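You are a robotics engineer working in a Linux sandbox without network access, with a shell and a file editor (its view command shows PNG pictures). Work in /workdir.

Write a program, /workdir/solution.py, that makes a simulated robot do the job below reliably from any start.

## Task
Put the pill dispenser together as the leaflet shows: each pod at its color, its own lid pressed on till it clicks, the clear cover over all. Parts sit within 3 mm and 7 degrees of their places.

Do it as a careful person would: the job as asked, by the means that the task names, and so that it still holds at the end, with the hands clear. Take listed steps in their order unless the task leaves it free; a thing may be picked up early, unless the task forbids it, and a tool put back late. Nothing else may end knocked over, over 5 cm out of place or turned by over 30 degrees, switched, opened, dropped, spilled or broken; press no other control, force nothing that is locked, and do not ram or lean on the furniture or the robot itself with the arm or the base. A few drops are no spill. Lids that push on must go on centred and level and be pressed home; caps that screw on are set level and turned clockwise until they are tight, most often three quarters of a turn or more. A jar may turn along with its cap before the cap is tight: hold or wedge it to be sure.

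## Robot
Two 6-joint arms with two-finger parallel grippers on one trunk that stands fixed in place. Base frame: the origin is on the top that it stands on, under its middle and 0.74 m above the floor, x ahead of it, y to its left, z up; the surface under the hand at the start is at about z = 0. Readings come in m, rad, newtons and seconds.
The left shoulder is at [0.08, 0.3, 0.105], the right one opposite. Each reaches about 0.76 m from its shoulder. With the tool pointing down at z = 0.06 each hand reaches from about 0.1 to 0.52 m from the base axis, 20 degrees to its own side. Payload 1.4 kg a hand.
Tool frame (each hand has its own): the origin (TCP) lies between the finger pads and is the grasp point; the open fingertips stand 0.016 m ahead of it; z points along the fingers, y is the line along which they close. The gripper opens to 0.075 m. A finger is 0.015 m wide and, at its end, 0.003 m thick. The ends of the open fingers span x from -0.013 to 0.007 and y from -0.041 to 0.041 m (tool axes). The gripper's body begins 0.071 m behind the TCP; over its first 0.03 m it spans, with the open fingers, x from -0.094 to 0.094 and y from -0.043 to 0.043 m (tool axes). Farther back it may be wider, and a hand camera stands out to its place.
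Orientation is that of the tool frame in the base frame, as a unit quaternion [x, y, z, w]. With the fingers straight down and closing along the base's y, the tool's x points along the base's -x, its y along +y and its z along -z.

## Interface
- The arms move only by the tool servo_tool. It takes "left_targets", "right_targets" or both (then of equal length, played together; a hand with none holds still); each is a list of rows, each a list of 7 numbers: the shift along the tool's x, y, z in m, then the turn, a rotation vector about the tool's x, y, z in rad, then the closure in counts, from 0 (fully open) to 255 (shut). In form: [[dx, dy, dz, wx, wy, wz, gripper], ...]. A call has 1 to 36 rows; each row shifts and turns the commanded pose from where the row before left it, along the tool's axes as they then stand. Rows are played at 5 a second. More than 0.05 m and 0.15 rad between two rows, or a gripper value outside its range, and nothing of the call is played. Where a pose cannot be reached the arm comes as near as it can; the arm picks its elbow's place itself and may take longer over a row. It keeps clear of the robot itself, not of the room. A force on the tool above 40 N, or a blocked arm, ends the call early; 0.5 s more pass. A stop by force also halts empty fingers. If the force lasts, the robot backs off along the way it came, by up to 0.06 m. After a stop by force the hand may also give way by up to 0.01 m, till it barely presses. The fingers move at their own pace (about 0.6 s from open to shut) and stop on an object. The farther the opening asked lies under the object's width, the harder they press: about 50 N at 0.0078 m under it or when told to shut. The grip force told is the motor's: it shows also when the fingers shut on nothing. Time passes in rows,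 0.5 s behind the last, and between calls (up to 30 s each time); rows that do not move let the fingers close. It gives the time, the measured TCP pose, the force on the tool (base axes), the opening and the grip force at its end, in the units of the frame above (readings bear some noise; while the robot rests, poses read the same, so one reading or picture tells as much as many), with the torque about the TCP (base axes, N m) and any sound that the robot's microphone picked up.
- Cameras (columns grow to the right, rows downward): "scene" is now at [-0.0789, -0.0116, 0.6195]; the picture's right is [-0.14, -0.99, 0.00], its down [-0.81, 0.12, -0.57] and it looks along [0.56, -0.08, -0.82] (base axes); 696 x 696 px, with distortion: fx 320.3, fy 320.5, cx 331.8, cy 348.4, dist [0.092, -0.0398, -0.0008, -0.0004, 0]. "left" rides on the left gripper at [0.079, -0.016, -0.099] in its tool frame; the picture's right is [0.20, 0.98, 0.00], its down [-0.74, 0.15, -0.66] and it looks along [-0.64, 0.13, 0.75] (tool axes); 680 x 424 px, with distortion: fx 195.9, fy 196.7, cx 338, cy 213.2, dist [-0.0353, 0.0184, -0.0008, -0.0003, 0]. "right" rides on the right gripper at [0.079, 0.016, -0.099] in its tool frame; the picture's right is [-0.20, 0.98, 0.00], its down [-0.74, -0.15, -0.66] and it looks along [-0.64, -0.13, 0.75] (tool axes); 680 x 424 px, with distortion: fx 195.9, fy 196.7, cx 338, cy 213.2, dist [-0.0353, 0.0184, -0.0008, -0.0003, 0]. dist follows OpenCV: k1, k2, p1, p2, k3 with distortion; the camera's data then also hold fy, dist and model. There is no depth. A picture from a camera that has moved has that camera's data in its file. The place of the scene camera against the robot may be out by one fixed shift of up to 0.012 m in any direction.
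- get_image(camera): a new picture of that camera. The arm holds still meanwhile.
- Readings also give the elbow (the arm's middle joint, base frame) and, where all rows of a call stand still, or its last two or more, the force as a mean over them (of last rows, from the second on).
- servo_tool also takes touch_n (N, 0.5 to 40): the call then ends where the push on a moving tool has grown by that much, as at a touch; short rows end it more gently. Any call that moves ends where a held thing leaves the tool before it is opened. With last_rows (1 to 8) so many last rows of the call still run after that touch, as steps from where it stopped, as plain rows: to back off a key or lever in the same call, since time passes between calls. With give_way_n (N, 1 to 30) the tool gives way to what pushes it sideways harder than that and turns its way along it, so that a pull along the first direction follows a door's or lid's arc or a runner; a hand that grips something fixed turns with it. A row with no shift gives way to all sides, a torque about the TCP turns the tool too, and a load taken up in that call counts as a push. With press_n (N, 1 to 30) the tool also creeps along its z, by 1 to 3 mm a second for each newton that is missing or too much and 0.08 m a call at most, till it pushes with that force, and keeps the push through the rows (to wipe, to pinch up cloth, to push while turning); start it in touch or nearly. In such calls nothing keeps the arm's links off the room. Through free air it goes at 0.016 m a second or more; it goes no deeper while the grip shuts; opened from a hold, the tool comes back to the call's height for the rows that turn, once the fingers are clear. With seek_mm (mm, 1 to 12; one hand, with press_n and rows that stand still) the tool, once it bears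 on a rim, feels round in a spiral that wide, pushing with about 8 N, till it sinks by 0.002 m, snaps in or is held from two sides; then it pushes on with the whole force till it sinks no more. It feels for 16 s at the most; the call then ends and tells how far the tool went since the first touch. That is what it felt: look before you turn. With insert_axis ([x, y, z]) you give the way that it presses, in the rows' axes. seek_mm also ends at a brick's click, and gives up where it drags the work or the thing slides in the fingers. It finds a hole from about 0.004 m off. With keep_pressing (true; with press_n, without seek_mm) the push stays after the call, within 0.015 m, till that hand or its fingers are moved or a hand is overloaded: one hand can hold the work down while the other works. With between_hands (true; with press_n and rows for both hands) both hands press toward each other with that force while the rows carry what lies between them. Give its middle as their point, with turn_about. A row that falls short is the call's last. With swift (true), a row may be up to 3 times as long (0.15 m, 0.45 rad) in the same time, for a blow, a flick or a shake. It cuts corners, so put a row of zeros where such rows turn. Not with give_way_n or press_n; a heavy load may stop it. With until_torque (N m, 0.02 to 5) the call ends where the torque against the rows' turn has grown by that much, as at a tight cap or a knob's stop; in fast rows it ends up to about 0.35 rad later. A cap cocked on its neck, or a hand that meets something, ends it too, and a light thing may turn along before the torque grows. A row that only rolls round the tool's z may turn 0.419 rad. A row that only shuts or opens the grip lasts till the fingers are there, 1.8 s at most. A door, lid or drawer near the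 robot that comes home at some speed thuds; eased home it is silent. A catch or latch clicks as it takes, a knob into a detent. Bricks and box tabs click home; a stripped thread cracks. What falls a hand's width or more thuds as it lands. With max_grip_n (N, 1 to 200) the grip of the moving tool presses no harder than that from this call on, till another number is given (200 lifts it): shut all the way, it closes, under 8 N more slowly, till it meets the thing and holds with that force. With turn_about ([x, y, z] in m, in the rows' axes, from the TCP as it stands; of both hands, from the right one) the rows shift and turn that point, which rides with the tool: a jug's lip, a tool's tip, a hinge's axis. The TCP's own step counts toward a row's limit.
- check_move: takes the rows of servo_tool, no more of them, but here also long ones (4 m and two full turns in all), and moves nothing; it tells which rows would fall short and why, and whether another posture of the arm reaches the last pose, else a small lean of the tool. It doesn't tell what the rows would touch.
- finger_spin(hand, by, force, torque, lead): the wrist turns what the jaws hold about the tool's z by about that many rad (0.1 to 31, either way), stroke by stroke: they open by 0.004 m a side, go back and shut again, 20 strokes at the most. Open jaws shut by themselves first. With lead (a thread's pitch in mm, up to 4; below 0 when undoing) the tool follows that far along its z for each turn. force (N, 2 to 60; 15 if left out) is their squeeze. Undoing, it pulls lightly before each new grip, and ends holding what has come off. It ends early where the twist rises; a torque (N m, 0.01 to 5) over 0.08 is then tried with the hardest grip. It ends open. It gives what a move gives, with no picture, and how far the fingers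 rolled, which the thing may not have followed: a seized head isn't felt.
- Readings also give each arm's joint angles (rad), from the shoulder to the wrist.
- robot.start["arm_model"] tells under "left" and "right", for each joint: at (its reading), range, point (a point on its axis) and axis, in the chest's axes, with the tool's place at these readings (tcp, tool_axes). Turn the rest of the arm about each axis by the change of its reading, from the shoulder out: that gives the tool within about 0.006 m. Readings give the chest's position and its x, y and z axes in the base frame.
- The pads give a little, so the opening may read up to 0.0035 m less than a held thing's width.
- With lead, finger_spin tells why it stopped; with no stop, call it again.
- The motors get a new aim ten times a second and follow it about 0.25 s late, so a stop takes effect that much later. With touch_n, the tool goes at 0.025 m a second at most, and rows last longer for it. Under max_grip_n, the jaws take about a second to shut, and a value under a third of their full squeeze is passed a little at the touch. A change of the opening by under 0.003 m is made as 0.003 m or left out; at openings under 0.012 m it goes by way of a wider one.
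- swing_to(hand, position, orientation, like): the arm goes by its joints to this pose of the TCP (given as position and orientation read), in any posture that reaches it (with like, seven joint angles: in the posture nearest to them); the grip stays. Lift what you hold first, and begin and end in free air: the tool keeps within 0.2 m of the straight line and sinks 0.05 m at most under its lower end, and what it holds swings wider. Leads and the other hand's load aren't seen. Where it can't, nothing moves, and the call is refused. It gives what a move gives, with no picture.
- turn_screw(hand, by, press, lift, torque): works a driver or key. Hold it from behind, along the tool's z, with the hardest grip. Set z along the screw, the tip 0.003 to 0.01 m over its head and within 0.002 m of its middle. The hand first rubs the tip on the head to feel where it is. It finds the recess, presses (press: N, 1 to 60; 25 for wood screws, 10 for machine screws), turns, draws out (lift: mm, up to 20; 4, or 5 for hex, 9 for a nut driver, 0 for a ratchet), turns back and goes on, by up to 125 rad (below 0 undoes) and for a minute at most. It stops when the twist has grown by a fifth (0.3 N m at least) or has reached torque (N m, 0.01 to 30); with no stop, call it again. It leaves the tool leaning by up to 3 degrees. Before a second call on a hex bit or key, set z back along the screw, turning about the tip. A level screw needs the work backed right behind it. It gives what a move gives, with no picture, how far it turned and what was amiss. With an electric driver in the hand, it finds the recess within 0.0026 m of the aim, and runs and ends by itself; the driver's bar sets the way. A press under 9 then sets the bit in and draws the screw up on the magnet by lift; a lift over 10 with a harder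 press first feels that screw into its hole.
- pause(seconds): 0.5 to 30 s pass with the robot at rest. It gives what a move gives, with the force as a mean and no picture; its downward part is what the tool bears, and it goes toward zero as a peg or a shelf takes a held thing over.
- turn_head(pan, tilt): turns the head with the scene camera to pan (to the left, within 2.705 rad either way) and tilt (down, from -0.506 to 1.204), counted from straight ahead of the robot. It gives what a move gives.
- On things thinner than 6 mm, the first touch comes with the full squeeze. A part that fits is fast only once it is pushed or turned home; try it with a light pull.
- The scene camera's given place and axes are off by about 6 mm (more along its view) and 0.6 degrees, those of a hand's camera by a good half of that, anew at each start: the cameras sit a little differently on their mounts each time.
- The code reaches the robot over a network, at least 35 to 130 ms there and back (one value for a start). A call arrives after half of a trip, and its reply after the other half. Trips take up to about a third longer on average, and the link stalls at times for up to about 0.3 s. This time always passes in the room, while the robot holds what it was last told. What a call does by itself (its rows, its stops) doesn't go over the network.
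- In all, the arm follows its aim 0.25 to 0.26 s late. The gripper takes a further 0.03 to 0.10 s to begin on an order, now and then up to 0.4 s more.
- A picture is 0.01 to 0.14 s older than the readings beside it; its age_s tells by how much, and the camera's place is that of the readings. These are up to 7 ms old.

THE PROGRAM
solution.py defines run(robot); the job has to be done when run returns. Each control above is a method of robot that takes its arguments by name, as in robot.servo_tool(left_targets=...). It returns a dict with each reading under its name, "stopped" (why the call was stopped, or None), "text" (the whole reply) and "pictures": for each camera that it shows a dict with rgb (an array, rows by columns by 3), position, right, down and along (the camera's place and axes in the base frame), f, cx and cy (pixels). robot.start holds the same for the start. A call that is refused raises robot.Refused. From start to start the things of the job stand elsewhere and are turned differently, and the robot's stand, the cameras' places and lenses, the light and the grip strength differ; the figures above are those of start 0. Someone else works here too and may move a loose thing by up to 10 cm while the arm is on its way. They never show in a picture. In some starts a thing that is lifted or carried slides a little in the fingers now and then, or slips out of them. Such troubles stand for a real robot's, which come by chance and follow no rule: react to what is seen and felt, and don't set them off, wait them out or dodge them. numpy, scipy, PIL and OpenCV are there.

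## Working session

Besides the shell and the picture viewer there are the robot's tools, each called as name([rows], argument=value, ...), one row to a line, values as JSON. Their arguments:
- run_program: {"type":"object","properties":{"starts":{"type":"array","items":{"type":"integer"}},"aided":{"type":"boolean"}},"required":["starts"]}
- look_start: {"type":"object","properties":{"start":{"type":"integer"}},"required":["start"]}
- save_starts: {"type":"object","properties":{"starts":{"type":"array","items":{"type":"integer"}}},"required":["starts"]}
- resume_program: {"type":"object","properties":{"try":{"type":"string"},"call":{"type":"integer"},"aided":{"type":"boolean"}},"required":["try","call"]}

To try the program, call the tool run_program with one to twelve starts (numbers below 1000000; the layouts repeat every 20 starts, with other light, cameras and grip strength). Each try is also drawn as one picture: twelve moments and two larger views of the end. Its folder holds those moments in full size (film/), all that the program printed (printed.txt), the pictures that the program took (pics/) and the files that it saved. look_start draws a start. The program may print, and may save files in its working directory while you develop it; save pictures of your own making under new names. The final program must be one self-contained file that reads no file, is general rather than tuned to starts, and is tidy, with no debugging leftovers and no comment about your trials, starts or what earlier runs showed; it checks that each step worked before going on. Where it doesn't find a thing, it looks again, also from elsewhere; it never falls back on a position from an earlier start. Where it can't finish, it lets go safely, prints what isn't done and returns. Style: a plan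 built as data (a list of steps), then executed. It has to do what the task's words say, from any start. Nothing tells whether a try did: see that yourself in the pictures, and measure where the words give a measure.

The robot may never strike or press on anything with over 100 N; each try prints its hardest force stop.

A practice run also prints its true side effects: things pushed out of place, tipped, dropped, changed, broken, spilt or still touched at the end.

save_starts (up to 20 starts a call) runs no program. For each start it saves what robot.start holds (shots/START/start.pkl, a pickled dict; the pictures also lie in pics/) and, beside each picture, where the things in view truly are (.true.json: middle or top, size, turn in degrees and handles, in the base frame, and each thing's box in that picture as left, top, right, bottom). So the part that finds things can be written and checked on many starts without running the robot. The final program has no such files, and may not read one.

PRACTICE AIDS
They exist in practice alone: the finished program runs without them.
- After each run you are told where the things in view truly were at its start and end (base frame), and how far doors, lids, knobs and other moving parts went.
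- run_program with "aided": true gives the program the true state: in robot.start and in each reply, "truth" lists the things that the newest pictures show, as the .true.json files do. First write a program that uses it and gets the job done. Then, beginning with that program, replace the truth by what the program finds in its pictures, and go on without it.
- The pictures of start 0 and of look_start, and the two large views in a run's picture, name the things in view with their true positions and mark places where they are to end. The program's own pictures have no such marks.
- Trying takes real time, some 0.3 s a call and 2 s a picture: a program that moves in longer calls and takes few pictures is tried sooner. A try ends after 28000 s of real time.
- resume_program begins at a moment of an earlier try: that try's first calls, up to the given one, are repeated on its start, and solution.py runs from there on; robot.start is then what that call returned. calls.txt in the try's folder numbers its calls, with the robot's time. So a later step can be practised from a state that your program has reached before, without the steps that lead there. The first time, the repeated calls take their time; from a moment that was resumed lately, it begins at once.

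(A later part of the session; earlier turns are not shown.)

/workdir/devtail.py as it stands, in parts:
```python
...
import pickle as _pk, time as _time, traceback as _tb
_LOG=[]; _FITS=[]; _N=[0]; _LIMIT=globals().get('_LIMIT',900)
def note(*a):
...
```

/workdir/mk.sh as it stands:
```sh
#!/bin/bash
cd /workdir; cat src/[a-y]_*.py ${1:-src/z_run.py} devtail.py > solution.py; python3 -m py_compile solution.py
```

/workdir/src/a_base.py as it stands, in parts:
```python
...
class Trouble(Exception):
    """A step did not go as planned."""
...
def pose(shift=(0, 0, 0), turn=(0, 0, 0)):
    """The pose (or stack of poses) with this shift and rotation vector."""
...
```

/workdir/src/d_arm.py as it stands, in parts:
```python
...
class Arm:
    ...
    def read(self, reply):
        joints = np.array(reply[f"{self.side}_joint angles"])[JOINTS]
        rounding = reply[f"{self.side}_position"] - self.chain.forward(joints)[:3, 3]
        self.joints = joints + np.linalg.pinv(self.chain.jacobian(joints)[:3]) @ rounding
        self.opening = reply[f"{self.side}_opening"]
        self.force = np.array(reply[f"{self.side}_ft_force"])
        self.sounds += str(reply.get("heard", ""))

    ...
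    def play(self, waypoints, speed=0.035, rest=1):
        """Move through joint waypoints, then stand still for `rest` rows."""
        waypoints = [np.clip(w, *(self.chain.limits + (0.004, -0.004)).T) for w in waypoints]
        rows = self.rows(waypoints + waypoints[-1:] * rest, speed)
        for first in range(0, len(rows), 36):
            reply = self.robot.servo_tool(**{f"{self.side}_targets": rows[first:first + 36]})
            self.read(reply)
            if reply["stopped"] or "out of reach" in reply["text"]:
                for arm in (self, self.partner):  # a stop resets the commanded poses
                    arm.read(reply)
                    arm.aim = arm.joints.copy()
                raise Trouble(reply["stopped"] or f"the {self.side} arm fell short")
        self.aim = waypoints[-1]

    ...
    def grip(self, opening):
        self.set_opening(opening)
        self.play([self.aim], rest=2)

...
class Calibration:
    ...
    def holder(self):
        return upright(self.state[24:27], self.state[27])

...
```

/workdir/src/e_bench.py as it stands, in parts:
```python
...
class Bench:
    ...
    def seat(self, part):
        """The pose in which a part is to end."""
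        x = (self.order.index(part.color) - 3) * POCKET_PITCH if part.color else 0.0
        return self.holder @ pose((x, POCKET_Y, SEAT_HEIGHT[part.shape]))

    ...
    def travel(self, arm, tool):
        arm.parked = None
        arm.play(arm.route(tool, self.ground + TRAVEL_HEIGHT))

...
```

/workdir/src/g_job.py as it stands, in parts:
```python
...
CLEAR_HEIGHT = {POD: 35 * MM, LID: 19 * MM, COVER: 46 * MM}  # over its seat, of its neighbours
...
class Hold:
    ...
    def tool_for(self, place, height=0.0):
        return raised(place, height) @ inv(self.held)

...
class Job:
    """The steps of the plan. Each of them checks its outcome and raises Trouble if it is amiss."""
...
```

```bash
        hold, arm, part = self.hold, self.hold.arm, self.hold.part
        self.bench.travel(arm, hold.tool_for(place, 0.02))
        for height in np.arange(12 if part.askew else 4, -21, -4) * MM:
            arm.move(hold.tool_for(place, height), speed=0.004)
            if arm.force[2] > 6:
                break
        note("set down", height * 1e3, arm.force[2])
        oriented = part.oriented
        self.let_go()
        part.pose, part.oriented, part.laid_flat = place, oriented, True
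        part.askew = bool(up_axis(place)[2] < 1)

    def free_hands(self):
        """Put down whatever is still held, so that the work can begin afresh."""
        hold = self.hold
        if hold is None:
            return
        with suppress(Trouble):
            hold.arm.grip(0)
            start = hold.part.shape.settled(hold.pose(), hold.grasp.up)
            place = self.planner.stopover(hold.part, start, [hold.grasp])
            if hold.arm.opening > 6 * MM and place is not None:
                self.set_down(place)
        if self.hold:
            self.let_go()

    def stand_clear(self):
        self.free_hands()
        self.bench.make_way()
EOF
cat > src/z_run.py <<'EOF'


# ---------------------------------------------------------------- the plan

PLAN = ([("find the holder and the parts", Job.survey)]
        + [(f"put the {color} pod at its color", Job.fit_part, f"{color} pod") for color in COLORS]
        + [(f"press the {color} lid on", Job.fit_part, f"{color} lid") for color in COLORS]
        + [("put the cover over all", Job.fit_part, "cover"),
           ("take the hands clear", Job.stand_clear)])
PASSES = 3  # each further pass takes up the steps that are not done yet


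def run(robot):
    job = Job(robot)
    for _ in range(PASSES):
        undone = []
        for wording, step, *arguments in PLAN:
            try:
                step(job, *arguments)
            except Trouble as trouble:
                undone.append(f"Not done: {wording} ({trouble})")
        if not undone:
            break
    print("\n".join(undone) or "The pill dispenser is assembled.")
EOF
python3 - <<'EOF'
def sub(f,a,b):
    s=open(f).read(); assert s.count(a)==1,(f,a,s.count(a)); open(f,'w').write(s.replace(a,b))
A,B,C,D='src/a_base.py','src/b_shapes.py','src/c_vision.py','src/d_arm.py'
sub(A,'from dataclasses','from contextlib import suppress\nfrom dataclasses')
sub(A,'def search(','''def best_of(rated):
    return max(rated, key=lambda pair: pair[0], default=(0.0, None))


def search(''')
sub(B,'''POCKET_PITCH, POCKET_Y, POCKET_FLOOR, POCKET_RIM = 35 * MM, 5.5 * MM, 12 * MM, 20 * MM
MAT_THICKNESS = 6 * MM
''','''POCKET_PITCH, POCKET_Y = 35 * MM, 5.5 * MM
''')
sub(B,'LEAFLET =','TAG = plain_shape(box(17, 8, -1, 1, y=-36.1))  # a label, in the frame of the pod that it names\nLEAFLET =')
sub(C,'wanted, sigma, others):','wanted, sigma, others=()):')
sub(C,'def find_tumbled(views, shape, color, ground, wanted, others):','def find_tumbled(views, shape, color, ground, others, wanted):')
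sub(C,'''    """The cover's pose within about `sigma` of the expected one, and its score (to 1)."""''','''    """The cover's score (to 1) and pose, within about `sigma` of the expected one."""''')
sub(C,'''    return search(score, scatter(np.tile(expected, (3000, 1, 1)), sigma), sigma / 3)''','''    return search(score, scatter(np.tile(expected, (3000, 1, 1)), sigma), sigma / 3)[::-1]''')
open(C,'a').write('''

def track(view, shape, color, expected, others):
    """The rating and pose of a part that lies about as expected, at the same height."""
    up = abs(up_axis(expected))
    sigma = spread(*(7 - 6 * up), *(2 + 4 * up))
    score = outline_score(view, shape, color, -np.inf, others)
    shifts = pose(RANDOM.normal(size=(2000, 3)) * (8 * MM, 8 * MM, 0))
    guess = shifts[score(shifts @ expected).argmax()] @ expected
    match = fit(view, shape, guess, sigma, color)
    return rating(view, shape, match, color, others), match.pose
''')
s=open(D).read()
a=s.index('    def can_follow'); b=s.index('    def set_opening')
s=s[:a]+'''    def can_go_to(self, tool, floor):
        """Whether the route to a pose lies within reach and clear of the robot's own body."""
        try:
            waypoints = [self.aim, *self.route(tool, floor)]
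        except Trouble:
            return False
        way = np.concatenate([np.linspace(a, b, 4)[1:] for a, b in zip(waypoints, waypoints[1:])])
        poses = [self.chain.forward(joints) for joints in (self.aim, *way[-36:])]
        rows = [[*map(float, untwist(inv(a) @ b)), self.closure] for a, b in zip(poses, poses[1:])]
        reply = self.robot.check_move(**{f"{self.side}_targets": rows})
        if "every row is in reach" not in reply["text"]: note("CHECK", reply["text"][:130])
        return "every row is in reach" in reply["text"]

'''+s[b:]
s=s.replace("abs(last - first)[1:4].max()","abs(last - first)[1:5].max()").replace("self.parked = False","self.parked = None  # the bearing at which the arm stands out of the way")
s=s.replace('''        self.state = np.r_[np.zeros(24)''','''        for arm in arms:
            arm.errors, arm.trim = np.zeros(12), np.eye(4)
        self.state = np.r_[np.zeros(24)''')
open(D,'w').write(s)
sub('src/e_bench.py','''        self.make_way()
        for arm in self.arms:
            arm.find_mount()''','''        for arm in self.arms:
            arm.find_mount()''')
EOF
./mk.sh && cat > exp5.py <<'EOF'
def run(robot):
    job=Job(robot); a=job.bench.arms[0]
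    def show(r): print(r['stopped'],[l for l in r['text'].split('\n') if not l.startswith(('left_','right_','t:','chest','head'))],r['left_position'])
    a.play(a.route(a.polar(0,.2,.06),.1))
    show(robot.servo_tool(left_targets=[[0,0,0,0,0,0,0]]))
    show(robot.servo_tool(left_targets=[[.02,0,0,0,0,0,0]]*8))
    show(robot.servo_tool(left_targets=[[-.02,0,0,0,0,0,0]]*8))
    show(robot.servo_tool(left_targets=[[0,0,-.03,0,0,0,0]]*8))
    show(robot.servo_tool(left_targets=[[0,0,.02,0,0,0,0]]*3))
EOF
./mk.sh exp5.py
```

```text
(no output)
```

run_program(starts=[2], aided=true)

```text
start 2: the program ran to its end; ended at 10 s after 6 calls; force stops 0; side effects: none; picture: runs/012_start2/film.png
truly, at the start (base frame, m): red pill pod middle [0.32, 0.212, 0.013], turned 50.0 degrees; orange pill pod middle [0.189, 0.034, 0.013], turned 35.0 degrees; yellow pill pod middle [0.392, 0.203, 0.013], turned -75.0 degrees; green pill pod middle [0.246, 0.237, 0.013], turned -80.0 degrees; teal pill pod middle [0.422, 0.136, 0.013], turned -139.0 degrees; blue pill pod middle [0.194, 0.161, 0.013], turned -161.0 degrees; purple pill pod middle [0.318, 0.12, 0.013], turned -76.0 degrees; dispenser cover middle [0.441, -0.042, 0.019], turned -78.0 degrees; red pod lid middle [0.324, -0.324, 0.004], turned -81.0 degrees; orange pod lid middle [0.486, -0.222, 0.004], turned -73.0 degrees; yellow pod lid middle [0.398, -0.241, 0.004], turned -84.0 degrees; green pod lid middle [0.525, -0.284, 0.004], turned -12.0 degrees; teal pod lid middle [0.26, -0.285, 0.004], turned 132.0 degrees; blue pod lid middle [0.404, -0.323, 0.004], turned -148.0 degrees; purple pod lid middle [0.367, -0.414, 0.004], turned 126.0 degrees; pill pod holder middle [0.318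, -0.069, 0.009], turned -78.0 degrees
truly, at the end (base frame, m): red pill pod middle [0.32, 0.212, 0.013], turned 50.0 degrees; orange pill pod middle [0.189, 0.034, 0.013], turned 35.0 degrees; yellow pill pod middle [0.392, 0.203, 0.013], turned -75.0 degrees; green pill pod middle [0.246, 0.237, 0.013], turned -80.0 degrees; teal pill pod middle [0.422, 0.136, 0.013], turned -139.0 degrees; blue pill pod middle [0.194, 0.161, 0.013], turned -161.0 degrees; purple pill pod middle [0.318, 0.12, 0.013], turned -76.0 degrees; dispenser cover middle [0.441, -0.042, 0.019], turned -78.0 degrees; red pod lid middle [0.324, -0.324, 0.004], turned -81.0 degrees; orange pod lid middle [0.486, -0.222, 0.004], turned -73.0 degrees; yellow pod lid middle [0.398, -0.241, 0.004], turned -84.0 degrees; green pod lid middle [0.525, -0.284, 0.004], turned -12.0 degrees; teal pod lid middle [0.26, -0.285, 0.004], turned 132.0 degrees; blue pod lid middle [0.404, -0.323, 0.004], turned -148.0 degrees; purple pod lid middle [0.367, -0.414, 0.004], turned 126.0 degrees; pill pod holder middle [0.318, -0.069, 0.009], turned -78.0 degrees
None ["left joints allow a turn about the tool's z of: [2.094, -2.094]"] [0.2588, 0.2987, 0.0608]
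None ["left hand out of reach, approached as far as the arm can: row 3 (row 3: the arm would meet the robot's body; short by 0.008 m and 0.0 rad)", "left joints allow a turn about the tool's z of: [0.0, -1.92]"] [0.209, 0.2985, 0.0598]
None ["left joints allow a turn about the tool's z of: [2.094, -2.094]"] [0.3709, 0.2984, 0.0602]
None ['left hand out of reach, approached as far as the arm can: row 4 (row 4: joint 4 at its end (1 is at the shoulder); short by 0.012 m and 0.0 rad)', "left joints allow a turn about the tool's z of: [2.094, -2.094]"] [0.3702, 0.298, 0.1662]
None ["left joints allow a turn about the tool's z of: [2.094, -2.094]"] [0.3633, 0.2987, 0.1079]
```

```bash
cd /workdir && cat > sub.py <<'EOF'
def sub(f,a,b):
    f={'a':'src/a_base.py','b':'src/b_shapes.py','c':'src/c_vision.py','d':'src/d_arm.py','e':'src/e_bench.py','f':'src/f_plan.py','g':'src/g_job.py','z':'src/z_run.py'}.get(f,f)
    s=open(f).read(); assert s.count(a)==1,(f,a,s.count(a)); open(f,'w').write(s.replace(a,b))
EOF
python3 - <<'EOF'
from sub import sub
sub('d','''                for arm in (self, self.partner):  # a stop resets the commanded poses
                    arm.read(reply)''','''                # The commanded pose is now the measured one; after a stop, for both arms.
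                for arm in (self, self.partner) if reply["stopped"] else (self,):
                    arm.read(reply)''')
sub('devtail.py',"'_LIMIT',900","'_LIMIT',1500")
EOF
cat > exp6.py <<'EOF'
_ins=Job.insert; _done=set()
def insert(self,turn):
    h=self.hold; b=self.bench
    if h.part.name in _done: return _ins(self,turn)
    _done.add(h.part.name)
    rng=np.random.default_rng(int(abs(b.holder[0,3])*1e7))
    P=b.seat(h.part)@pose((*rng.normal(size=2)*.009,0),(0,0,rng.normal()*.1))@turn
    b.travel(h.arm,h.tool_for(P,CLEAR_HEIGHT[h.part.shape]+.005)); h.arm.grip(.07); h.arm.grip(0)
    raise Trouble('DROPPED')
Job.insert=insert
EOF
cat src/z_run.py >> exp6.py; ./mk.sh exp6.py
```

```text
(no output)
```

run_program(starts=[7,4,10], aided=true)

```text
start 7: the program ran to its end; ended at 2418 s after 1500 calls; force stops 0; side effects: pod wed lid is still touched; picture: runs/013_start7/film.png
truly, at the start (base frame, m): red pill pod middle [0.3, 0.299, 0.013], turned 94.0 degrees; orange pill pod middle [0.119, 0.185, 0.007], turned -14.0 degrees; yellow pill pod middle [0.385, 0.318, 0.013], turned -144.0 degrees; green pill pod middle [0.229, 0.324, 0.013], turned -59.0 degrees; teal pill pod middle [0.39, 0.233, 0.013], turned -77.0 degrees; blue pill pod middle [0.17, 0.282, 0.013], turned 3.0 degrees; purple pill pod middle [0.301, 0.222, 0.013], turned -81.0 degrees; dispenser cover middle [0.387, 0.063, 0.019], turned 96.0 degrees; red pod lid middle [0.245, -0.227, 0.005], turned -146.0 degrees; orange pod lid middle [0.411, -0.144, 0.005], turned -109.0 degrees; yellow pod lid middle [0.328, -0.155, 0.005], turned 176.0 degrees; green pod lid middle [0.452, -0.239, 0.005], turned 80.0 degrees; teal pod lid middle [0.098,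 -0.153, -0.001], turned 179.0 degrees; blue pod lid middle [0.387, -0.223, 0.005], turned -163.0 degrees; purple pod lid middle [0.315, -0.279, 0.005], turned -88.0 degrees; coral towel middle [0.344, -0.498, 0.015], its own corners [[0.29, -0.39, -0.001], [0.265, -0.502, 0.0], [0.259, -0.622, 0.001], [0.324, -0.405, 0.036]], 29% lying open
truly, at the end (base frame, m): 
red pod: DROPPED
orange pod: DROPPED
yellow pod: DROPPED
green pod: DROPPED
teal pod: DROPPED
blue pod: DROPPED
blue pod: a finger came down on something
blue pod: a finger came down on something
blue pod: a finger came down on something
purple pod: DROPPED
red lid: DROPPED
red lid: it is no longer where it was
yellow lid: DROPPED
 line 1570, in move_part
    return self.set_down(goal)
           ~~~~~~~~~~~~~^^^^^^
  File "solution.py", line 1730, in set_down
    self.bench.travel(arm, hold.tool_for(place, 0.02))
    ~~~~~~~~~~~~~~~~~^^^^^^^^^^^^^^^^^^^^^^^^^^^^^^^^^
  File "solution.py", line 1103, in travel
    arm.play(arm.route(tool, self.ground + TRAVEL_HEIGHT))
    ~~~~~~~~^^^^^^^^^^^^^^^^^^^^^^^^^^^^^^^^^^^^^^^^^^^^^^
  File "solution.py", line 888, in play
    reply = self.robot.servo_tool(**{f"{self.side}_targets": rows[first:first + 36]})
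  File "solution.py", line 1814, in call
    if _N[0]>_LIMIT: raise SystemError('call limit')
                     ^^^^^^^^^^^^^^^^^^^^^^^^^^^^^^^
SystemError: call limit

start 4: the program ran to its end; ended at 2283 s after 1500 calls; force stops 8, the hardest at 50 N; side effects: none; picture: runs/013_start4/film.png
truly, at the start (base frame, m): red pill pod middle [0.331, 0.157, 0.011], turned 101.0 degrees; orange pill pod middle [0.242, 0.047, 0.011], turned -77.0 degrees; yellow pill pod middle [0.418, 0.196, 0.011], turned 35.0 degrees; green pill pod middle [0.244, 0.229, 0.011], turned -2.0 degrees; teal pill pod middle [0.428, 0.063, 0.011], turned 132.0 degrees; blue pill pod middle [0.156, 0.08, 0.008], turned -148.0 degrees; purple pill pod middle [0.327, 0.073, 0.011], turned -83.0 degrees; dispenser cover middle [0.429, -0.103, 0.017], turned -85.0 degrees; red pod lid middle [0.278, -0.368, 0.003], turned -88.0 degrees; orange pod lid middle [0.451, -0.286, 0.003], turned -80.0 degrees; yellow pod lid middle [0.362, -0.295, 0.003], turned -91.0 degrees; green pod lid middle [0.426, -0.38, 0.003], turned -177.0 degrees; teal pod lid middle [0.191, -0.221, 0.0], turned -11.0 degrees; blue pod lid middle [0.37, -0.38, 0.003], turned 30.0 degrees; purple pod lid middle [0.343, -0.468, 0.002], turned 120.0 degrees; pill pod board middle [0.344, -0.111, -0.006], turned -85.0 degrees
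truly, at the end (base frame, m): red pill pod middle [0.104, 0.051, 0.04], turned 129.0 degrees; orange pill pod middle [0.126, 0.024, 0.04], turned -51.0 degrees; yellow pill pod middle [0.148, -0.003, 0.039], turned -51.0 degrees; green pill pod middle [0.169, -0.03, 0.038], turned -51.0 degrees; teal pill pod middle [0.231, -0.01, 0.013], turned -33.0 degrees; blue pill pod middle [0.234, -0.112, 0.036], turned 129.0 degrees; purple pill pod middle [0.24, -0.305, 0.011], turned 118.0 degrees; dispenser cover middle [0.429, -0.103, 0.017], turned -85.0 degrees; red pod lid middle [0.057, 0.043, -0.003], turned 178.0 degrees; orange pod lid middle [0.116, 0.139, -0.003], turned 64.0 degrees; yellow pod lid middle [0.118, -0.044, 0.005], turned 40.0 degrees; green pod lid middle [0.276, -0.034, 0.003], turned -29.0 degrees; teal pod lid middle [0.183, -0.224, 0.0], turned -13.0 degrees; blue pod lid middle [0.247, -0.421, 0.018], turned 127.0 degrees; purple pod lid middle [0.343, -0.468, 0.001], turned 119.0 degrees; pill pod holder middle [0.17, -0.029, 0.021], turned -51.0 degrees
d lid: the right arm fell short
red lid: the right arm fell short
red lid: the right arm fell short
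red lid: the right arm fell short
orange lid: DROPPED
orange lid: a finger came down on something
orange lid: a finger came down on something
orange lid: a finger came down on something
orange lid: a finger came down on something
orange lid: a finger came down on something
yellow lid: DROPPED
yellow lid: it is no longer where it was
yellow lid: stopped in row 17 (right hand): the arm was blocked (forearm on the robot's body); the commanded pose is now the measured one
yellow lid: stopped in row 18 (right hand): the arm was blocked (forearm on the robot's body); the commanded pose is now the measured one
yellow lid: stopped in row 18 (right hand): the arm was blocked (forearm on the robot's body); the commanded pose is now the measured one
yellow lid: the right arm fell short
green lid: it is no longer where it was
green lid: stopped in row 2 (right hand): the force on the tool passed its limit at 45 N (the readings are from after the stop); the commanded pose is now the measured one
green lid: it is no longer where it was
green lid: a finger came down on something
green lid: it is no longer where it was
green lid: a finger came down on something
blue lid: DROPPED
blue lid: it is no longer where it was
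blue lid: it is no longer where it was
blue lid: the left arm fell short
blue lid: stopped in row 1 (right hand): the held thing left the tool; the commanded pose is now the measured one
blue lid: the blue pod is not on its seat
teal pod: a finger came down on something
teal pod: it is no longer where it was
teal pod: a finger came down on something
teal pod: a finger came down on something
teal pod: a finger came down on something
teal pod: a finger came down on something
  File "solution.py", line 1580, in choose
    if all(grasp.arm.can_go_to(tool, bench.ground + TRAVEL_HEIGHT) for tool in tools):
       ~~~^^^^^^^^^^^^^^^^^^^^^^^^^^^^^^^^^^^^^^^^^^^^^^^^^^^^^^^^^^^^^^^^^^^^^^^^^^^
  File "solution.py", line 1580, in <genexpr>
    if all(grasp.arm.can_go_to(tool, bench.ground + TRAVEL_HEIGHT) for tool in tools):
           ~~~~~~~~~~~~~~~~~~~^^^^^^^^^^^^^^^^^^^^^^^^^^^^^^^^^^^^
  File "solution.py", line 934, in can_go_to
    reply = self.robot.check_move(**{f"{self.side}_targets": rows})
  File "solution.py", line 1814, in call
    if _N[0]>_LIMIT: raise SystemError('call limit')
                     ^^^^^^^^^^^^^^^^^^^^^^^^^^^^^^^
SystemError: call limit

start 10: the program ran to its end; ended at 1924 s after 1500 calls; force stops 0; side effects: pod fri is still touched; picture: runs/013_start10/film.png
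truly, at the start (base frame, m): red pill pod middle [0.29, 0.341, 0.019], turned -172.0 degrees; orange pill pod middle [0.122, 0.23, 0.017], turned 50.0 degrees; yellow pill pod middle [0.368, 0.312, 0.019], turned -79.0 degrees; green pill pod middle [0.237, 0.352, 0.019], turned 34.0 degrees; teal pill pod middle [0.377, 0.248, 0.019], turned -76.0 degrees; blue pill pod middle [0.149, 0.305, 0.019], turned -85.0 degrees; purple pill pod middle [0.313, 0.241, 0.019], turned 7.0 degrees; dispenser cover middle [0.398, 0.064, 0.025], turned -82.0 degrees; red pod lid middle [0.259, -0.208, 0.011], turned -85.0 degrees; orange pod lid middle [0.451, -0.101, 0.011], turned -23.0 degrees; yellow pod lid middle [0.383, -0.135, 0.011], turned -147.0 degrees; green pod lid middle [0.411, -0.202, 0.011], turned -82.0 degrees; teal pod lid middle [0.203, -0.131, 0.011], turned -12.0 degrees; blue pod lid middle [0.348, -0.196, 0.011], turned -79.0 degrees; purple pod lid middle [0.303, -0.257, 0.011], turned -138.0 degrees; coral towel middle [0.346, -0.484, 0.021], its own corners [[0.29, -0.378, 0.005], [0.267, -0.49, 0.006], [0.263, -0.61, 0.007], [0.324, -0.392, 0.042]], 29% lying open
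truly, at the end (base frame, m): red pill pod middle [0.264, 0.15, 0.031], turned 99.0 degrees; orange pill pod middle [0.122, 0.23, 0.017], turned 49.0 degrees; yellow pill pod middle [0.275, 0.082, 0.031], turned 99.0 degrees; green pill pod middle [0.281, 0.048, 0.031], turned -81.0 degrees; teal pill pod middle [0.286, 0.012, 0.031], turned -81.0 degrees; blue pill pod middle [0.291, -0.022, 0.031], turned -81.0 degrees; purple pill pod middle [0.125, -0.067, 0.014], turned 8.0 degrees; dispenser cover middle [0.398, 0.064, 0.025], turned -82.0 degrees; red pod lid middle [0.264, 0.15, 0.045], turned -82.0 degrees; orange pod lid middle [0.451, -0.101, 0.011], turned -23.0 degrees; yellow pod lid middle [0.275, 0.082, 0.045], turned -81.0 degrees; green pod lid middle [0.253, 0.037, 0.036], turned -62.0 degrees; teal pod lid middle [0.203, -0.131, 0.011], turned -12.0 degrees; blue pod lid middle [0.348, -0.196, 0.011], turned -79.0 degrees; purple pod lid middle [0.303, -0.256, 0.011], turned -138.0 degrees; pill pod holder middle [0.275, 0.046, 0.015], turned -81.0 degrees
red pod: DROPPED
orange pod: it lies out of reach
orange pod: it lies out of reach
orange pod: it lies out of reach
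orange pod: it lies out of reach
orange pod: it lies out of reach
orange pod: it lies out of reach
yellow pod: DROPPED
green pod: DROPPED
green pod: the left arm fell short
teal pod: DROPPED
blue pod: the left arm fell short
blue pod: DROPPED
purple pod: DROPPED
red lid: DROPPED
yellow lid: DROPPED
yellow lid: it has shifted in the fingers
green lid: DROPPED
green lid: it is no longer where it was
green lid: a finger came down on something
green lid: a finger came down on something
pot(x, y), 0.19, 0.45),
    ~~~~~~~~~~~^^^^^^^^^^^^^^^^^^^^^^^^^^^^^^^^^^^^^^^^^^^^^^^^^^^^^^^^^^^^^^^^^^^^^^
                               self.ground + TRAVEL_HEIGHT, yaw))
                               ^^^^^^^^^^^^^^^^^^^^^^^^^^^^^^^^^^
  File "solution.py", line 1103, in travel
    arm.play(arm.route(tool, self.ground + TRAVEL_HEIGHT))
    ~~~~~~~~^^^^^^^^^^^^^^^^^^^^^^^^^^^^^^^^^^^^^^^^^^^^^^
  File "solution.py", line 888, in play
    reply = self.robot.servo_tool(**{f"{self.side}_targets": rows[first:first + 36]})
  File "solution.py", line 1814, in call
    if _N[0]>_LIMIT: raise SystemError('call limit')
                     ^^^^^^^^^^^^^^^^^^^^^^^^^^^^^^^
SystemError: call limit
```

```bash
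cd /workdir && cat > nv.sh <<'EOF'
#!/bin/bash
# nv.sh run from to [extra-exclude]
awk -v a=$2 -v b=$3 '{n=substr($1,2)+0; if(n>=a&&n<=b)print}' /workdir/runs/$1/notes.txt | grep -v -E " (holder (left|right)|miss|CHECK|press${4:+|$4}) " | sed -E 's/(\.[0-9])( |>|\])/\2/g' | cut -c1-${W:-140}
EOF
chmod +x nv.sh; ./nv.sh 013_start7 0 1500 'sight|at|gripped|held|set' | awk '{print}' | grep -v "REPLY\|DROPPED" | head -75; grep -c CHECK runs/013*/notes.txt
```

```text
#5 holder from head 0.701 <285 29 0 0 -0 -83>
#13 errors [-17 -2 14 34 7 0 12 10 5 0 -0 0] <278 30 -4 0 0 -83>
#22 errors [7 0 3 1 7 -25 9 4 2 -0 -0 -0] <280 30 -4 0 0 -84>
#22 True [29 33 27 21 22 21 17]
#24 cover from head 0.783 <381 60 -4 0 0 -84>
#24 missing []
#26 plan red pod left 0 0.042 0.061 0 direct
#45 hunt red pod [280 113 49] 0.831 <280 117 13 3 -2 95> T[281, 118, 33] 96 0
#47 plan red pod left 0 0.042 0.061 0 <107 103 -4 0 -0 35>
#66 plan red pod left 0 0.042 0.061 0 direct
#85 seated? red pod 0.897 <-0 -0 -0 -0 0 -0> T[275, 139, 25] 97 0
#87 plan orange pod left 0 0.042 0.061 0 direct
#106 hunt orange pod [282 107 49] 0.531 <271 80 27 106 -48 116> T[287, 74, 31] 97 100
#109 plan orange pod right 0 0.028 0.047 0.053 <210 -154 10 124 -5 124>
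#129 plan orange pod right 0 0.028 0.047 0 <210 -154 10 124 -5 124>
#149 plan orange pod left 0 0.042 0.061 0.109 <132 -10 10 19 -88 19>
#172 plan orange pod right 0 0.042 0.061 0 <132 -10 10 19 -88 19>
#194 plan orange pod right 0 0.042 0.061 0 <132 -10 10 19 -88 19>
#216 plan orange pod left 0 0.042 0.061 0 <132 -10 10 19 -88 19>
#237 plan orange pod left 0 0.042 0.061 0 <132 -10 10 19 -88 19>
#258 plan orange pod left 0.08 0.028 0.047 0.08 <132 -10 10 19 -88 19>
#280 plan orange pod left 0 0.028 0.047 0 <132 -10 10 19 -88 19>
#301 plan orange pod right 0 0.042 0.061 0 <132 -10 10 19 -88 19>
#323 plan orange pod left 0 0.028 0.047 0 <132 -10 10 19 -88 19>
#345 plan orange pod left 0 0.028 0.047 0 <132 -10 10 19 -88 19>
#366 plan orange pod left 0 0.028 0.047 0 <132 -10 10 19 -88 19>
#388 plan orange pod right 0 0.042 0.061 0 <132 -10 10 19 -88 19>
#410 plan orange pod left 0.08 0.042 0.061 0.08 <132 -10 10 19 -88 19>
#431 plan orange pod left 0 0.028 0.047 0 <132 -10 10 19 -88 19>
#452 plan orange pod left 0 0.028 0.047 0 <132 -10 10 19 -88 19>
#473 plan orange pod left 0 0.028 0.047 0 <132 -10 10 19 -88 19>
#494 plan orange pod left 0 0.042 0.061 0 <132 -10 10 19 -88 19>
#516 plan orange pod right 0 0.028 0.047 0 <132 -10 10 19 -88 19>
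#536 plan yellow pod left 0 0.042 0.061 0 direct
#555 hunt yellow pod [255 68 41] 0.684 <258 56 10 -3 1 -96> T[264, 59, 33] 89 0
#558 plan yellow pod right 0 0.03 0.049 0.00258 <110 73 -4 -0 0 -96>
#579 plan yellow pod left 0 0.042 0.061 0 direct
#599 seated? yellow pod 1 <-0 -0 -0 -1 0 -0> T[284, 70, 25] 96 0
#601 plan green pod left 0 0.042 0.061 0 direct
#620 hunt green pod [269 43 36] 0.32 <275 32 19 32 64 -22> T[289, 29, 32] -103 81
#622 plan green pod left 0 0.028 0.041 0.253 <98 92 10 -40 83 40>
#640 plan green pod left -0.72 0.042 0.061 0.72 <107 103 -4 0 0 -37>
#658 plan green pod right 0 0.042 0.061 0 direct
#678 seated? green pod 0.916 <-0 0 -1 -0 0 0> T[288, 34, 25] -83 0
#681 plan teal pod left 0.08 0.042 0.061 0.107 direct
#700 hunt teal pod [282 2 36] 0.697 <288 -7 8 -9 5 94> T[293, -1, 29] -83 17
#703 plan teal pod right 0.08 0.042 0.061 0.106 <110 73 -4 -0 0 34>
#724 plan teal pod left 0 0.042 0.061 0 direct
#738 DRIFT [7 1] 0.653
#742 DRIFT [7 1] 0.543
#751 DRIFT [8 1] 0.548
#759 seated? teal pod 0.916 <-0 0 0 0 0 0> T[294, 0, 25] 97 0
#782 plan blue pod left -0 0.042 0.061 0 <214 234 -4 0 -0 2>
#797 plan blue pod left 0 0.042 0.061 0 direct
#817 hunt blue pod [256 -38 35] 0.676 <234 -41 16 -64 -77 78> T[227, -42, 20] -82 90
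#822 plan blue pod right -0.72 0.03 0.049 0.814 <110 73 -4 -0 -0 12>
#827 TROUBLE blue pod a finger came down on something
#831 hunt blue pod [237 -42 17] 0.655 <235 -42 17 72 -66 -64> T[227, -42, 20] -82 90
#833 plan blue pod right -0.72 0.03 0.049 0.72 <110 73 -4 0 -0 -144>
#838 TROUBLE blue pod a finger came down on something
#842 hunt blue pod [238 -42 18] 0.643 <235 -40 19 -66 -77 75> T[227, -42, 20] -82 90
#847 plan blue pod right -0.72 0.03 0.049 0.72 <110 73 -4 -0 -0 9>
#864 plan blue pod left 0 0.042 0.061 0 direct
#869 plan blue pod right 0 0.042 0.061 0 direct
#874 TROUBLE blue pod a finger came down on something
#879 hunt blue pod [123 64 -6] 0.78 <121 59 -7 -11 3 11> T[127, 65, 7] -167 0
#882 plan blue pod right 0 0.03 0.049 0 <110 73 -4 -0 0 11>
#903 plan blue pod left 0.16 0.042 0.061 0.16 direct
#917 DRIFT [0 0] 0.55
#923 seated? blue pod 0.862 <-1 0 0 0 0 0> T[298, -34, 25] -83 0
#925 plan purple pod left 0 0.042 0.061 0 direct
#945 hunt purple pod [281 -67 39] 0.606 <281 -76 13 -38 19 -84> T[295, -69, 30] -84 14
#948 plan purple pod left 0 0.042 0.061 1 <110 73 -4 -0 -0 -28>
#966 plan purple pod right 0 0.042 0.061 0 direct
#973 plan purple pod left 0 0.042 0.061 0 direct
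runs/013_start10/notes.txt:375
runs/013_start4/notes.txt:154
runs/013_start7/notes.txt:98
```

```bash
cd /workdir && ./nv.sh 013_start7 109 200; awk '{n=substr($1,2)+0; if(n>=106&&n<=200)print}' runs/013_start7/notes.txt | grep CHECK | cut -c1-150; ./nv.sh 013_start7 817 880 'hunt|plan'
```

```text
#109 plan orange pod right 0 0.028 0.047 0.053 <210 -154 10 124 -5 124>
#111 sight orange pod 0.381 <273 80 28 115 -49 111> ASKEW
#113 sight orange pod 0.431 <273 80 29 118 -48 107> ASKEW
#114 at grasp <2 0 3 0 1 0> [4 7 1]
#115 gripped 27 <3 -0 -0 0 -0 0>
#122 set down -4 15.2
#129 plan orange pod right 0 0.028 0.047 0 <210 -154 10 124 -5 124>
#131 sight orange pod 0.383 <212 -149 11 123 -6 123> ASKEW
#133 sight orange pod 0.428 <211 -148 12 123 -6 122> ASKEW
#134 at grasp <0 1 -0 -0 0 -0> [0 -0 1]
#135 gripped 27 <0 -0 -0 -0 0 0>
#141 set down 0 10.8
#149 plan orange pod left 0 0.042 0.061 0.109 <132 -10 10 19 -88 19>
#151 sight orange pod 0.683 <209 -155 10 124 -6 124> ASKEW
#153 sight orange pod 0.702 <210 -154 9 124 -7 124> ASKEW
#154 at grasp <0 -1 -0 0 0 -0> [1 -6 1]
#155 gripped 41 <-1 -0 -0 -0 -0 -0>
#164 set down -12 12.3
#172 plan orange pod right 0 0.042 0.061 0 <132 -10 10 19 -88 19>
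#174 sight orange pod 0.498 <131 -8 9 20 -87 20> ASKEW
#176 sight orange pod 0.527 <132 -8 8 19 -87 20> ASKEW
#177 at grasp <0 -0 -0 -0 0 -0> [-0 0 1]
#178 gripped 41 <0 0 -0 0 -0 0>
#186 set down -8 12.6
#194 plan orange pod right 0 0.042 0.061 0 <132 -10 10 19 -88 19>
#196 sight orange pod 0.459 <132 -11 9 19 -87 20> ASKEW
#198 sight orange pod 0.533 <131 -11 8 19 -88 19> ASKEW
#199 at grasp <-0 -1 -0 -0 0 -0> [0 -1 2]
#200 gripped 41 <-0 -0 -0 -0 -0 0>
#127 CHECK right hand would fall short: row 18, 19, 20, 21 (row 18: the arm would meet the robot's body; short by 0.004 m and 0.0 rad; no cle
#146 CHECK right hand would fall short: row 17, 18, 19, 20, 21 (row 17: the arm would meet the robot's body; short by 0.01 m and 0.0 rad; no 
#168 CHECK left hand would fall short: row 12, 13, 14, 15, 16, 17, 18 (row 12: the arm would meet the robot's body; short by 0.02 m and 0.384
#170 CHECK right hand would fall short: row 12, 13, 14, 15, 16, 17, 18 (row 12: the arm would meet the robot's body; short by 0.067 m and 0.3
#191 CHECK left hand would fall short: row 12, 13, 14, 15, 16, 17, 18 (row 12: the arm would meet the robot's body; short by 0.035 m and 0.15
#192 CHECK right hand would fall short: row 12, 13, 14, 15, 16, 17, 18 (row 12: the arm would meet the robot's body; short by 0.062 m and 0.3
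#824 sight blue pod 0.459 <237 -42 16 -65 -76 71> ASKEW
#826 sight blue pod 0.421 <237 -42 17 -64 -76 72> ASKEW
#827 at grasp <13 -2 -5 1 2 2> [-4 -7 21]
#827 TROUBLE blue pod a finger came down on something
#835 sight blue pod 0.484 <238 -42 18 75 -65 -63> ASKEW
#837 sight blue pod 0.422 <238 -42 18 76 -67 -64> ASKEW
#838 at grasp <11 -1 -4 0 2 1> [-3 -6 15]
#838 TROUBLE blue pod a finger came down on something
#849 sight blue pod 0.487 <237 -42 19 -66 -76 71> ASKEW
#851 sight blue pod 0.433 <237 -41 20 -66 -76 72> ASKEW
#852 at grasp <2 3 0 0 -1 -0> [0 -0 2]
#853 gripped 29 <-0 0 1 -0 0 -0>
#858 set down 4 6.7
#866 sight blue pod 0.827 <125 64 -7 0 0 12> 
#871 sight blue pod 0.819 <124 64 -7 0 0 11> 
#873 sight blue pod 0.772 <123 64 -6 -0 -0 -168> 
#874 at grasp <3 -7 -14 0 1 -1> [3 3 32]
#874 TROUBLE blue pod a finger came down on something
```

```bash
cd /workdir && W=125 ./nv.sh 013_start4 0 900 'sight|at|gripped|held|set' | grep -v "REPLY\|DROPPED" | sed -n '7,75p'
```

```text
#30 plan red pod left 0 0.042 0.061 0 direct
#49 hunt red pod [298 7 49] 0.889 <299 4 15 -10 -0 101> T[289, 3, 31] 100 0
#52 plan red pod right 0 0.03 0.049 0 <137 -10 -1 0 0 -168>
#73 plan red pod left 0 0.042 0.061 0 direct
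#85 DRIFT [0 0] 0.583
#87 DRIFT [0 0] 0.578
#89 DRIFT [0 0] 0.592
#95 seated? red pod 0.99 <-1 -0 1 -0 1 -0> T[300, -10, 23] 95 0
#97 plan orange pod left 0 0.042 0.061 0 direct
#101 plan orange pod left 0 0.042 0.055 0.05 direct
#121 hunt orange pod [306 -44 47] 0.823 <312 -42 8 -5 -3 96> T[303, -44, 23] -85 0
#123 plan orange pod right 0.08 0.042 0.061 0.126 <143 -69 -1 -0 0 6>
#144 plan orange pod right 0 0.042 0.061 0 direct
#154 DRIFT [-0 0] 0.551
#156 DRIFT [-0 -0] 0.516
#158 DRIFT [-0 -0] 0.514
#160 DRIFT [-0 -0] 0.524
#165 seated? orange pod 1 <-0 0 -1 -0 0 0> T[303, -45, 23] -85 0
#168 plan yellow pod left 0.08 0.042 0.061 0.08 direct
#188 hunt yellow pod [306 -69 43] 0.716 <315 -75 10 10 5 -81> T[307, -80, 27] -82 17
#191 plan yellow pod left 0.08 0.042 0.061 0.08 <146 -99 -1 0 0 -22>
#211 plan yellow pod right 0 0.042 0.061 0 direct
#231 seated? yellow pod 0.969 <-0 -0 -1 -0 0 0> T[306, -80, 23] -84 0
#234 plan green pod left 0.24 0.042 0.061 0.24 direct
#252 hunt green pod [336 -115 44] 0.777 <352 -119 8 -39 29 -74> T[352, -120, 21] -81 41
#254 plan green pod right 0.08 0.03 0.049 0.0862 <140 -119 19 -40 102 -102>
#258 plan green pod right 0.08 0.03 0.049 0.08 <150 -129 -1 -0 0 -50>
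#276 plan green pod right 0 0.042 0.061 0 direct
#296 seated? green pod 1 <-0 -0 -1 0 0 0> T[309, -114, 23] -85 0
#299 plan teal pod left 0.32 0.042 0.055 0.37 direct
#319 hunt teal pod [325 -155 49] 0.828 <325 -146 7 -10 -2 98> T[313, -148, 23] 96 0
#321 plan teal pod right 0 0.042 0.061 0.109 <150 -129 -1 -0 -0 128>
#335 plan teal pod right 0 0.042 0.061 0 direct
#339 plan teal pod right 0 0.042 0.061 0 direct
#345 TROUBLE teal pod the fingers did not close on it squarely
#354 hunt teal pod [151 -143 36] 0.445 <119 -166 1 8 -85 20> T[94, -168, 6] -161 90
#358 plan teal pod left 0 0.042 0.061 0 <160 -102 13 -8 -89 -8>
#375 plan teal pod right 0 0.042 0.061 0 <160 -102 13 -8 -89 -8>
#377 TROUBLE teal pod it is no longer where it was
#381 hunt teal pod [160 -102 13] 0.629 <155 -82 55 14 -98 35> T[132, -88, 52] 120 90
#384 plan teal pod right 0 0.028 0.047 0 <158 -92 13 24 -87 24>
#401 hunt teal pod [156 -135 55] 0.79 <74 -183 -12 -6 2 -86> T[65, -179, 5] 92 0
#465 TROUBLE teal pod it lies out of reach
#469 hunt teal pod [74 -183 -12] 0.768 <75 -184 -12 0 6 92> T[65, -179, 5] 92 0
#523 plan teal pod left 0 0.042 0.061 0 <146 -99 -1 0 0 93>
#541 plan blue pod right 0 0.042 0.061 0 direct
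#550 plan blue pod left 0 0.03 0.049 0 <134 19 -1 -0 -0 33>
#570 plan blue pod right 0 0.042 0.061 0 direct
#589 hunt blue pod [327 -181 49] 0.866 <328 -181 -3 -1 -8 88> T[314, -185, 11] -92 0
#591 plan blue pod right 0.32 0.042 0.061 3.22 <258 -299 -1 -0 -0 88>
#609 plan blue pod right 0 0.042 0.061 0 direct
#621 holder from head 0.526 <165 -141 8 -0 -0 -60>
#621 TROUBLE blue pod the holder did not show where it was
#631 plan blue pod right 0.08 0.042 0.061 0.08 direct
#704 TROUBLE blue pod it does not go onto its seat
#716 plan blue pod right 0 0.042 0.061 0 direct
#730 holder from head 0.502 <174 -147 -11 0 0 -60>
#730 TROUBLE blue pod the holder did not show where it was
#743 plan blue pod right -0.15 0.042 0.061 0.15 direct
#755 holder from head 0.484 <172 -146 -9 0 -0 -60>
#755 TROUBLE blue pod the holder did not show where it was
#765 plan blue pod right 0.08 0.042 0.061 0.08 direct
#784 seated? blue pod 0.968 <-1 0 0 2 1 0> T[194, -201, 32] 118 4
#786 plan purple pod right 0.08 0.042 0.061 0.181 direct
#805 hunt purple pod [203 -225 46] 0.696 <262 -304 -8 -24 8 141> T[254, -301, 11] -39 0
#807 plan purple pod right 0 0.03 0.049 0 <288 -296 -1 -0 0 113>
#825 plan purple pod right 0 0.042 0.061 0 direct
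#837 holder from head 0.096 <370 -350 3 0 -0 -140>
#840 holder from head 0.157 <131 459 5 0 0 -105>
```

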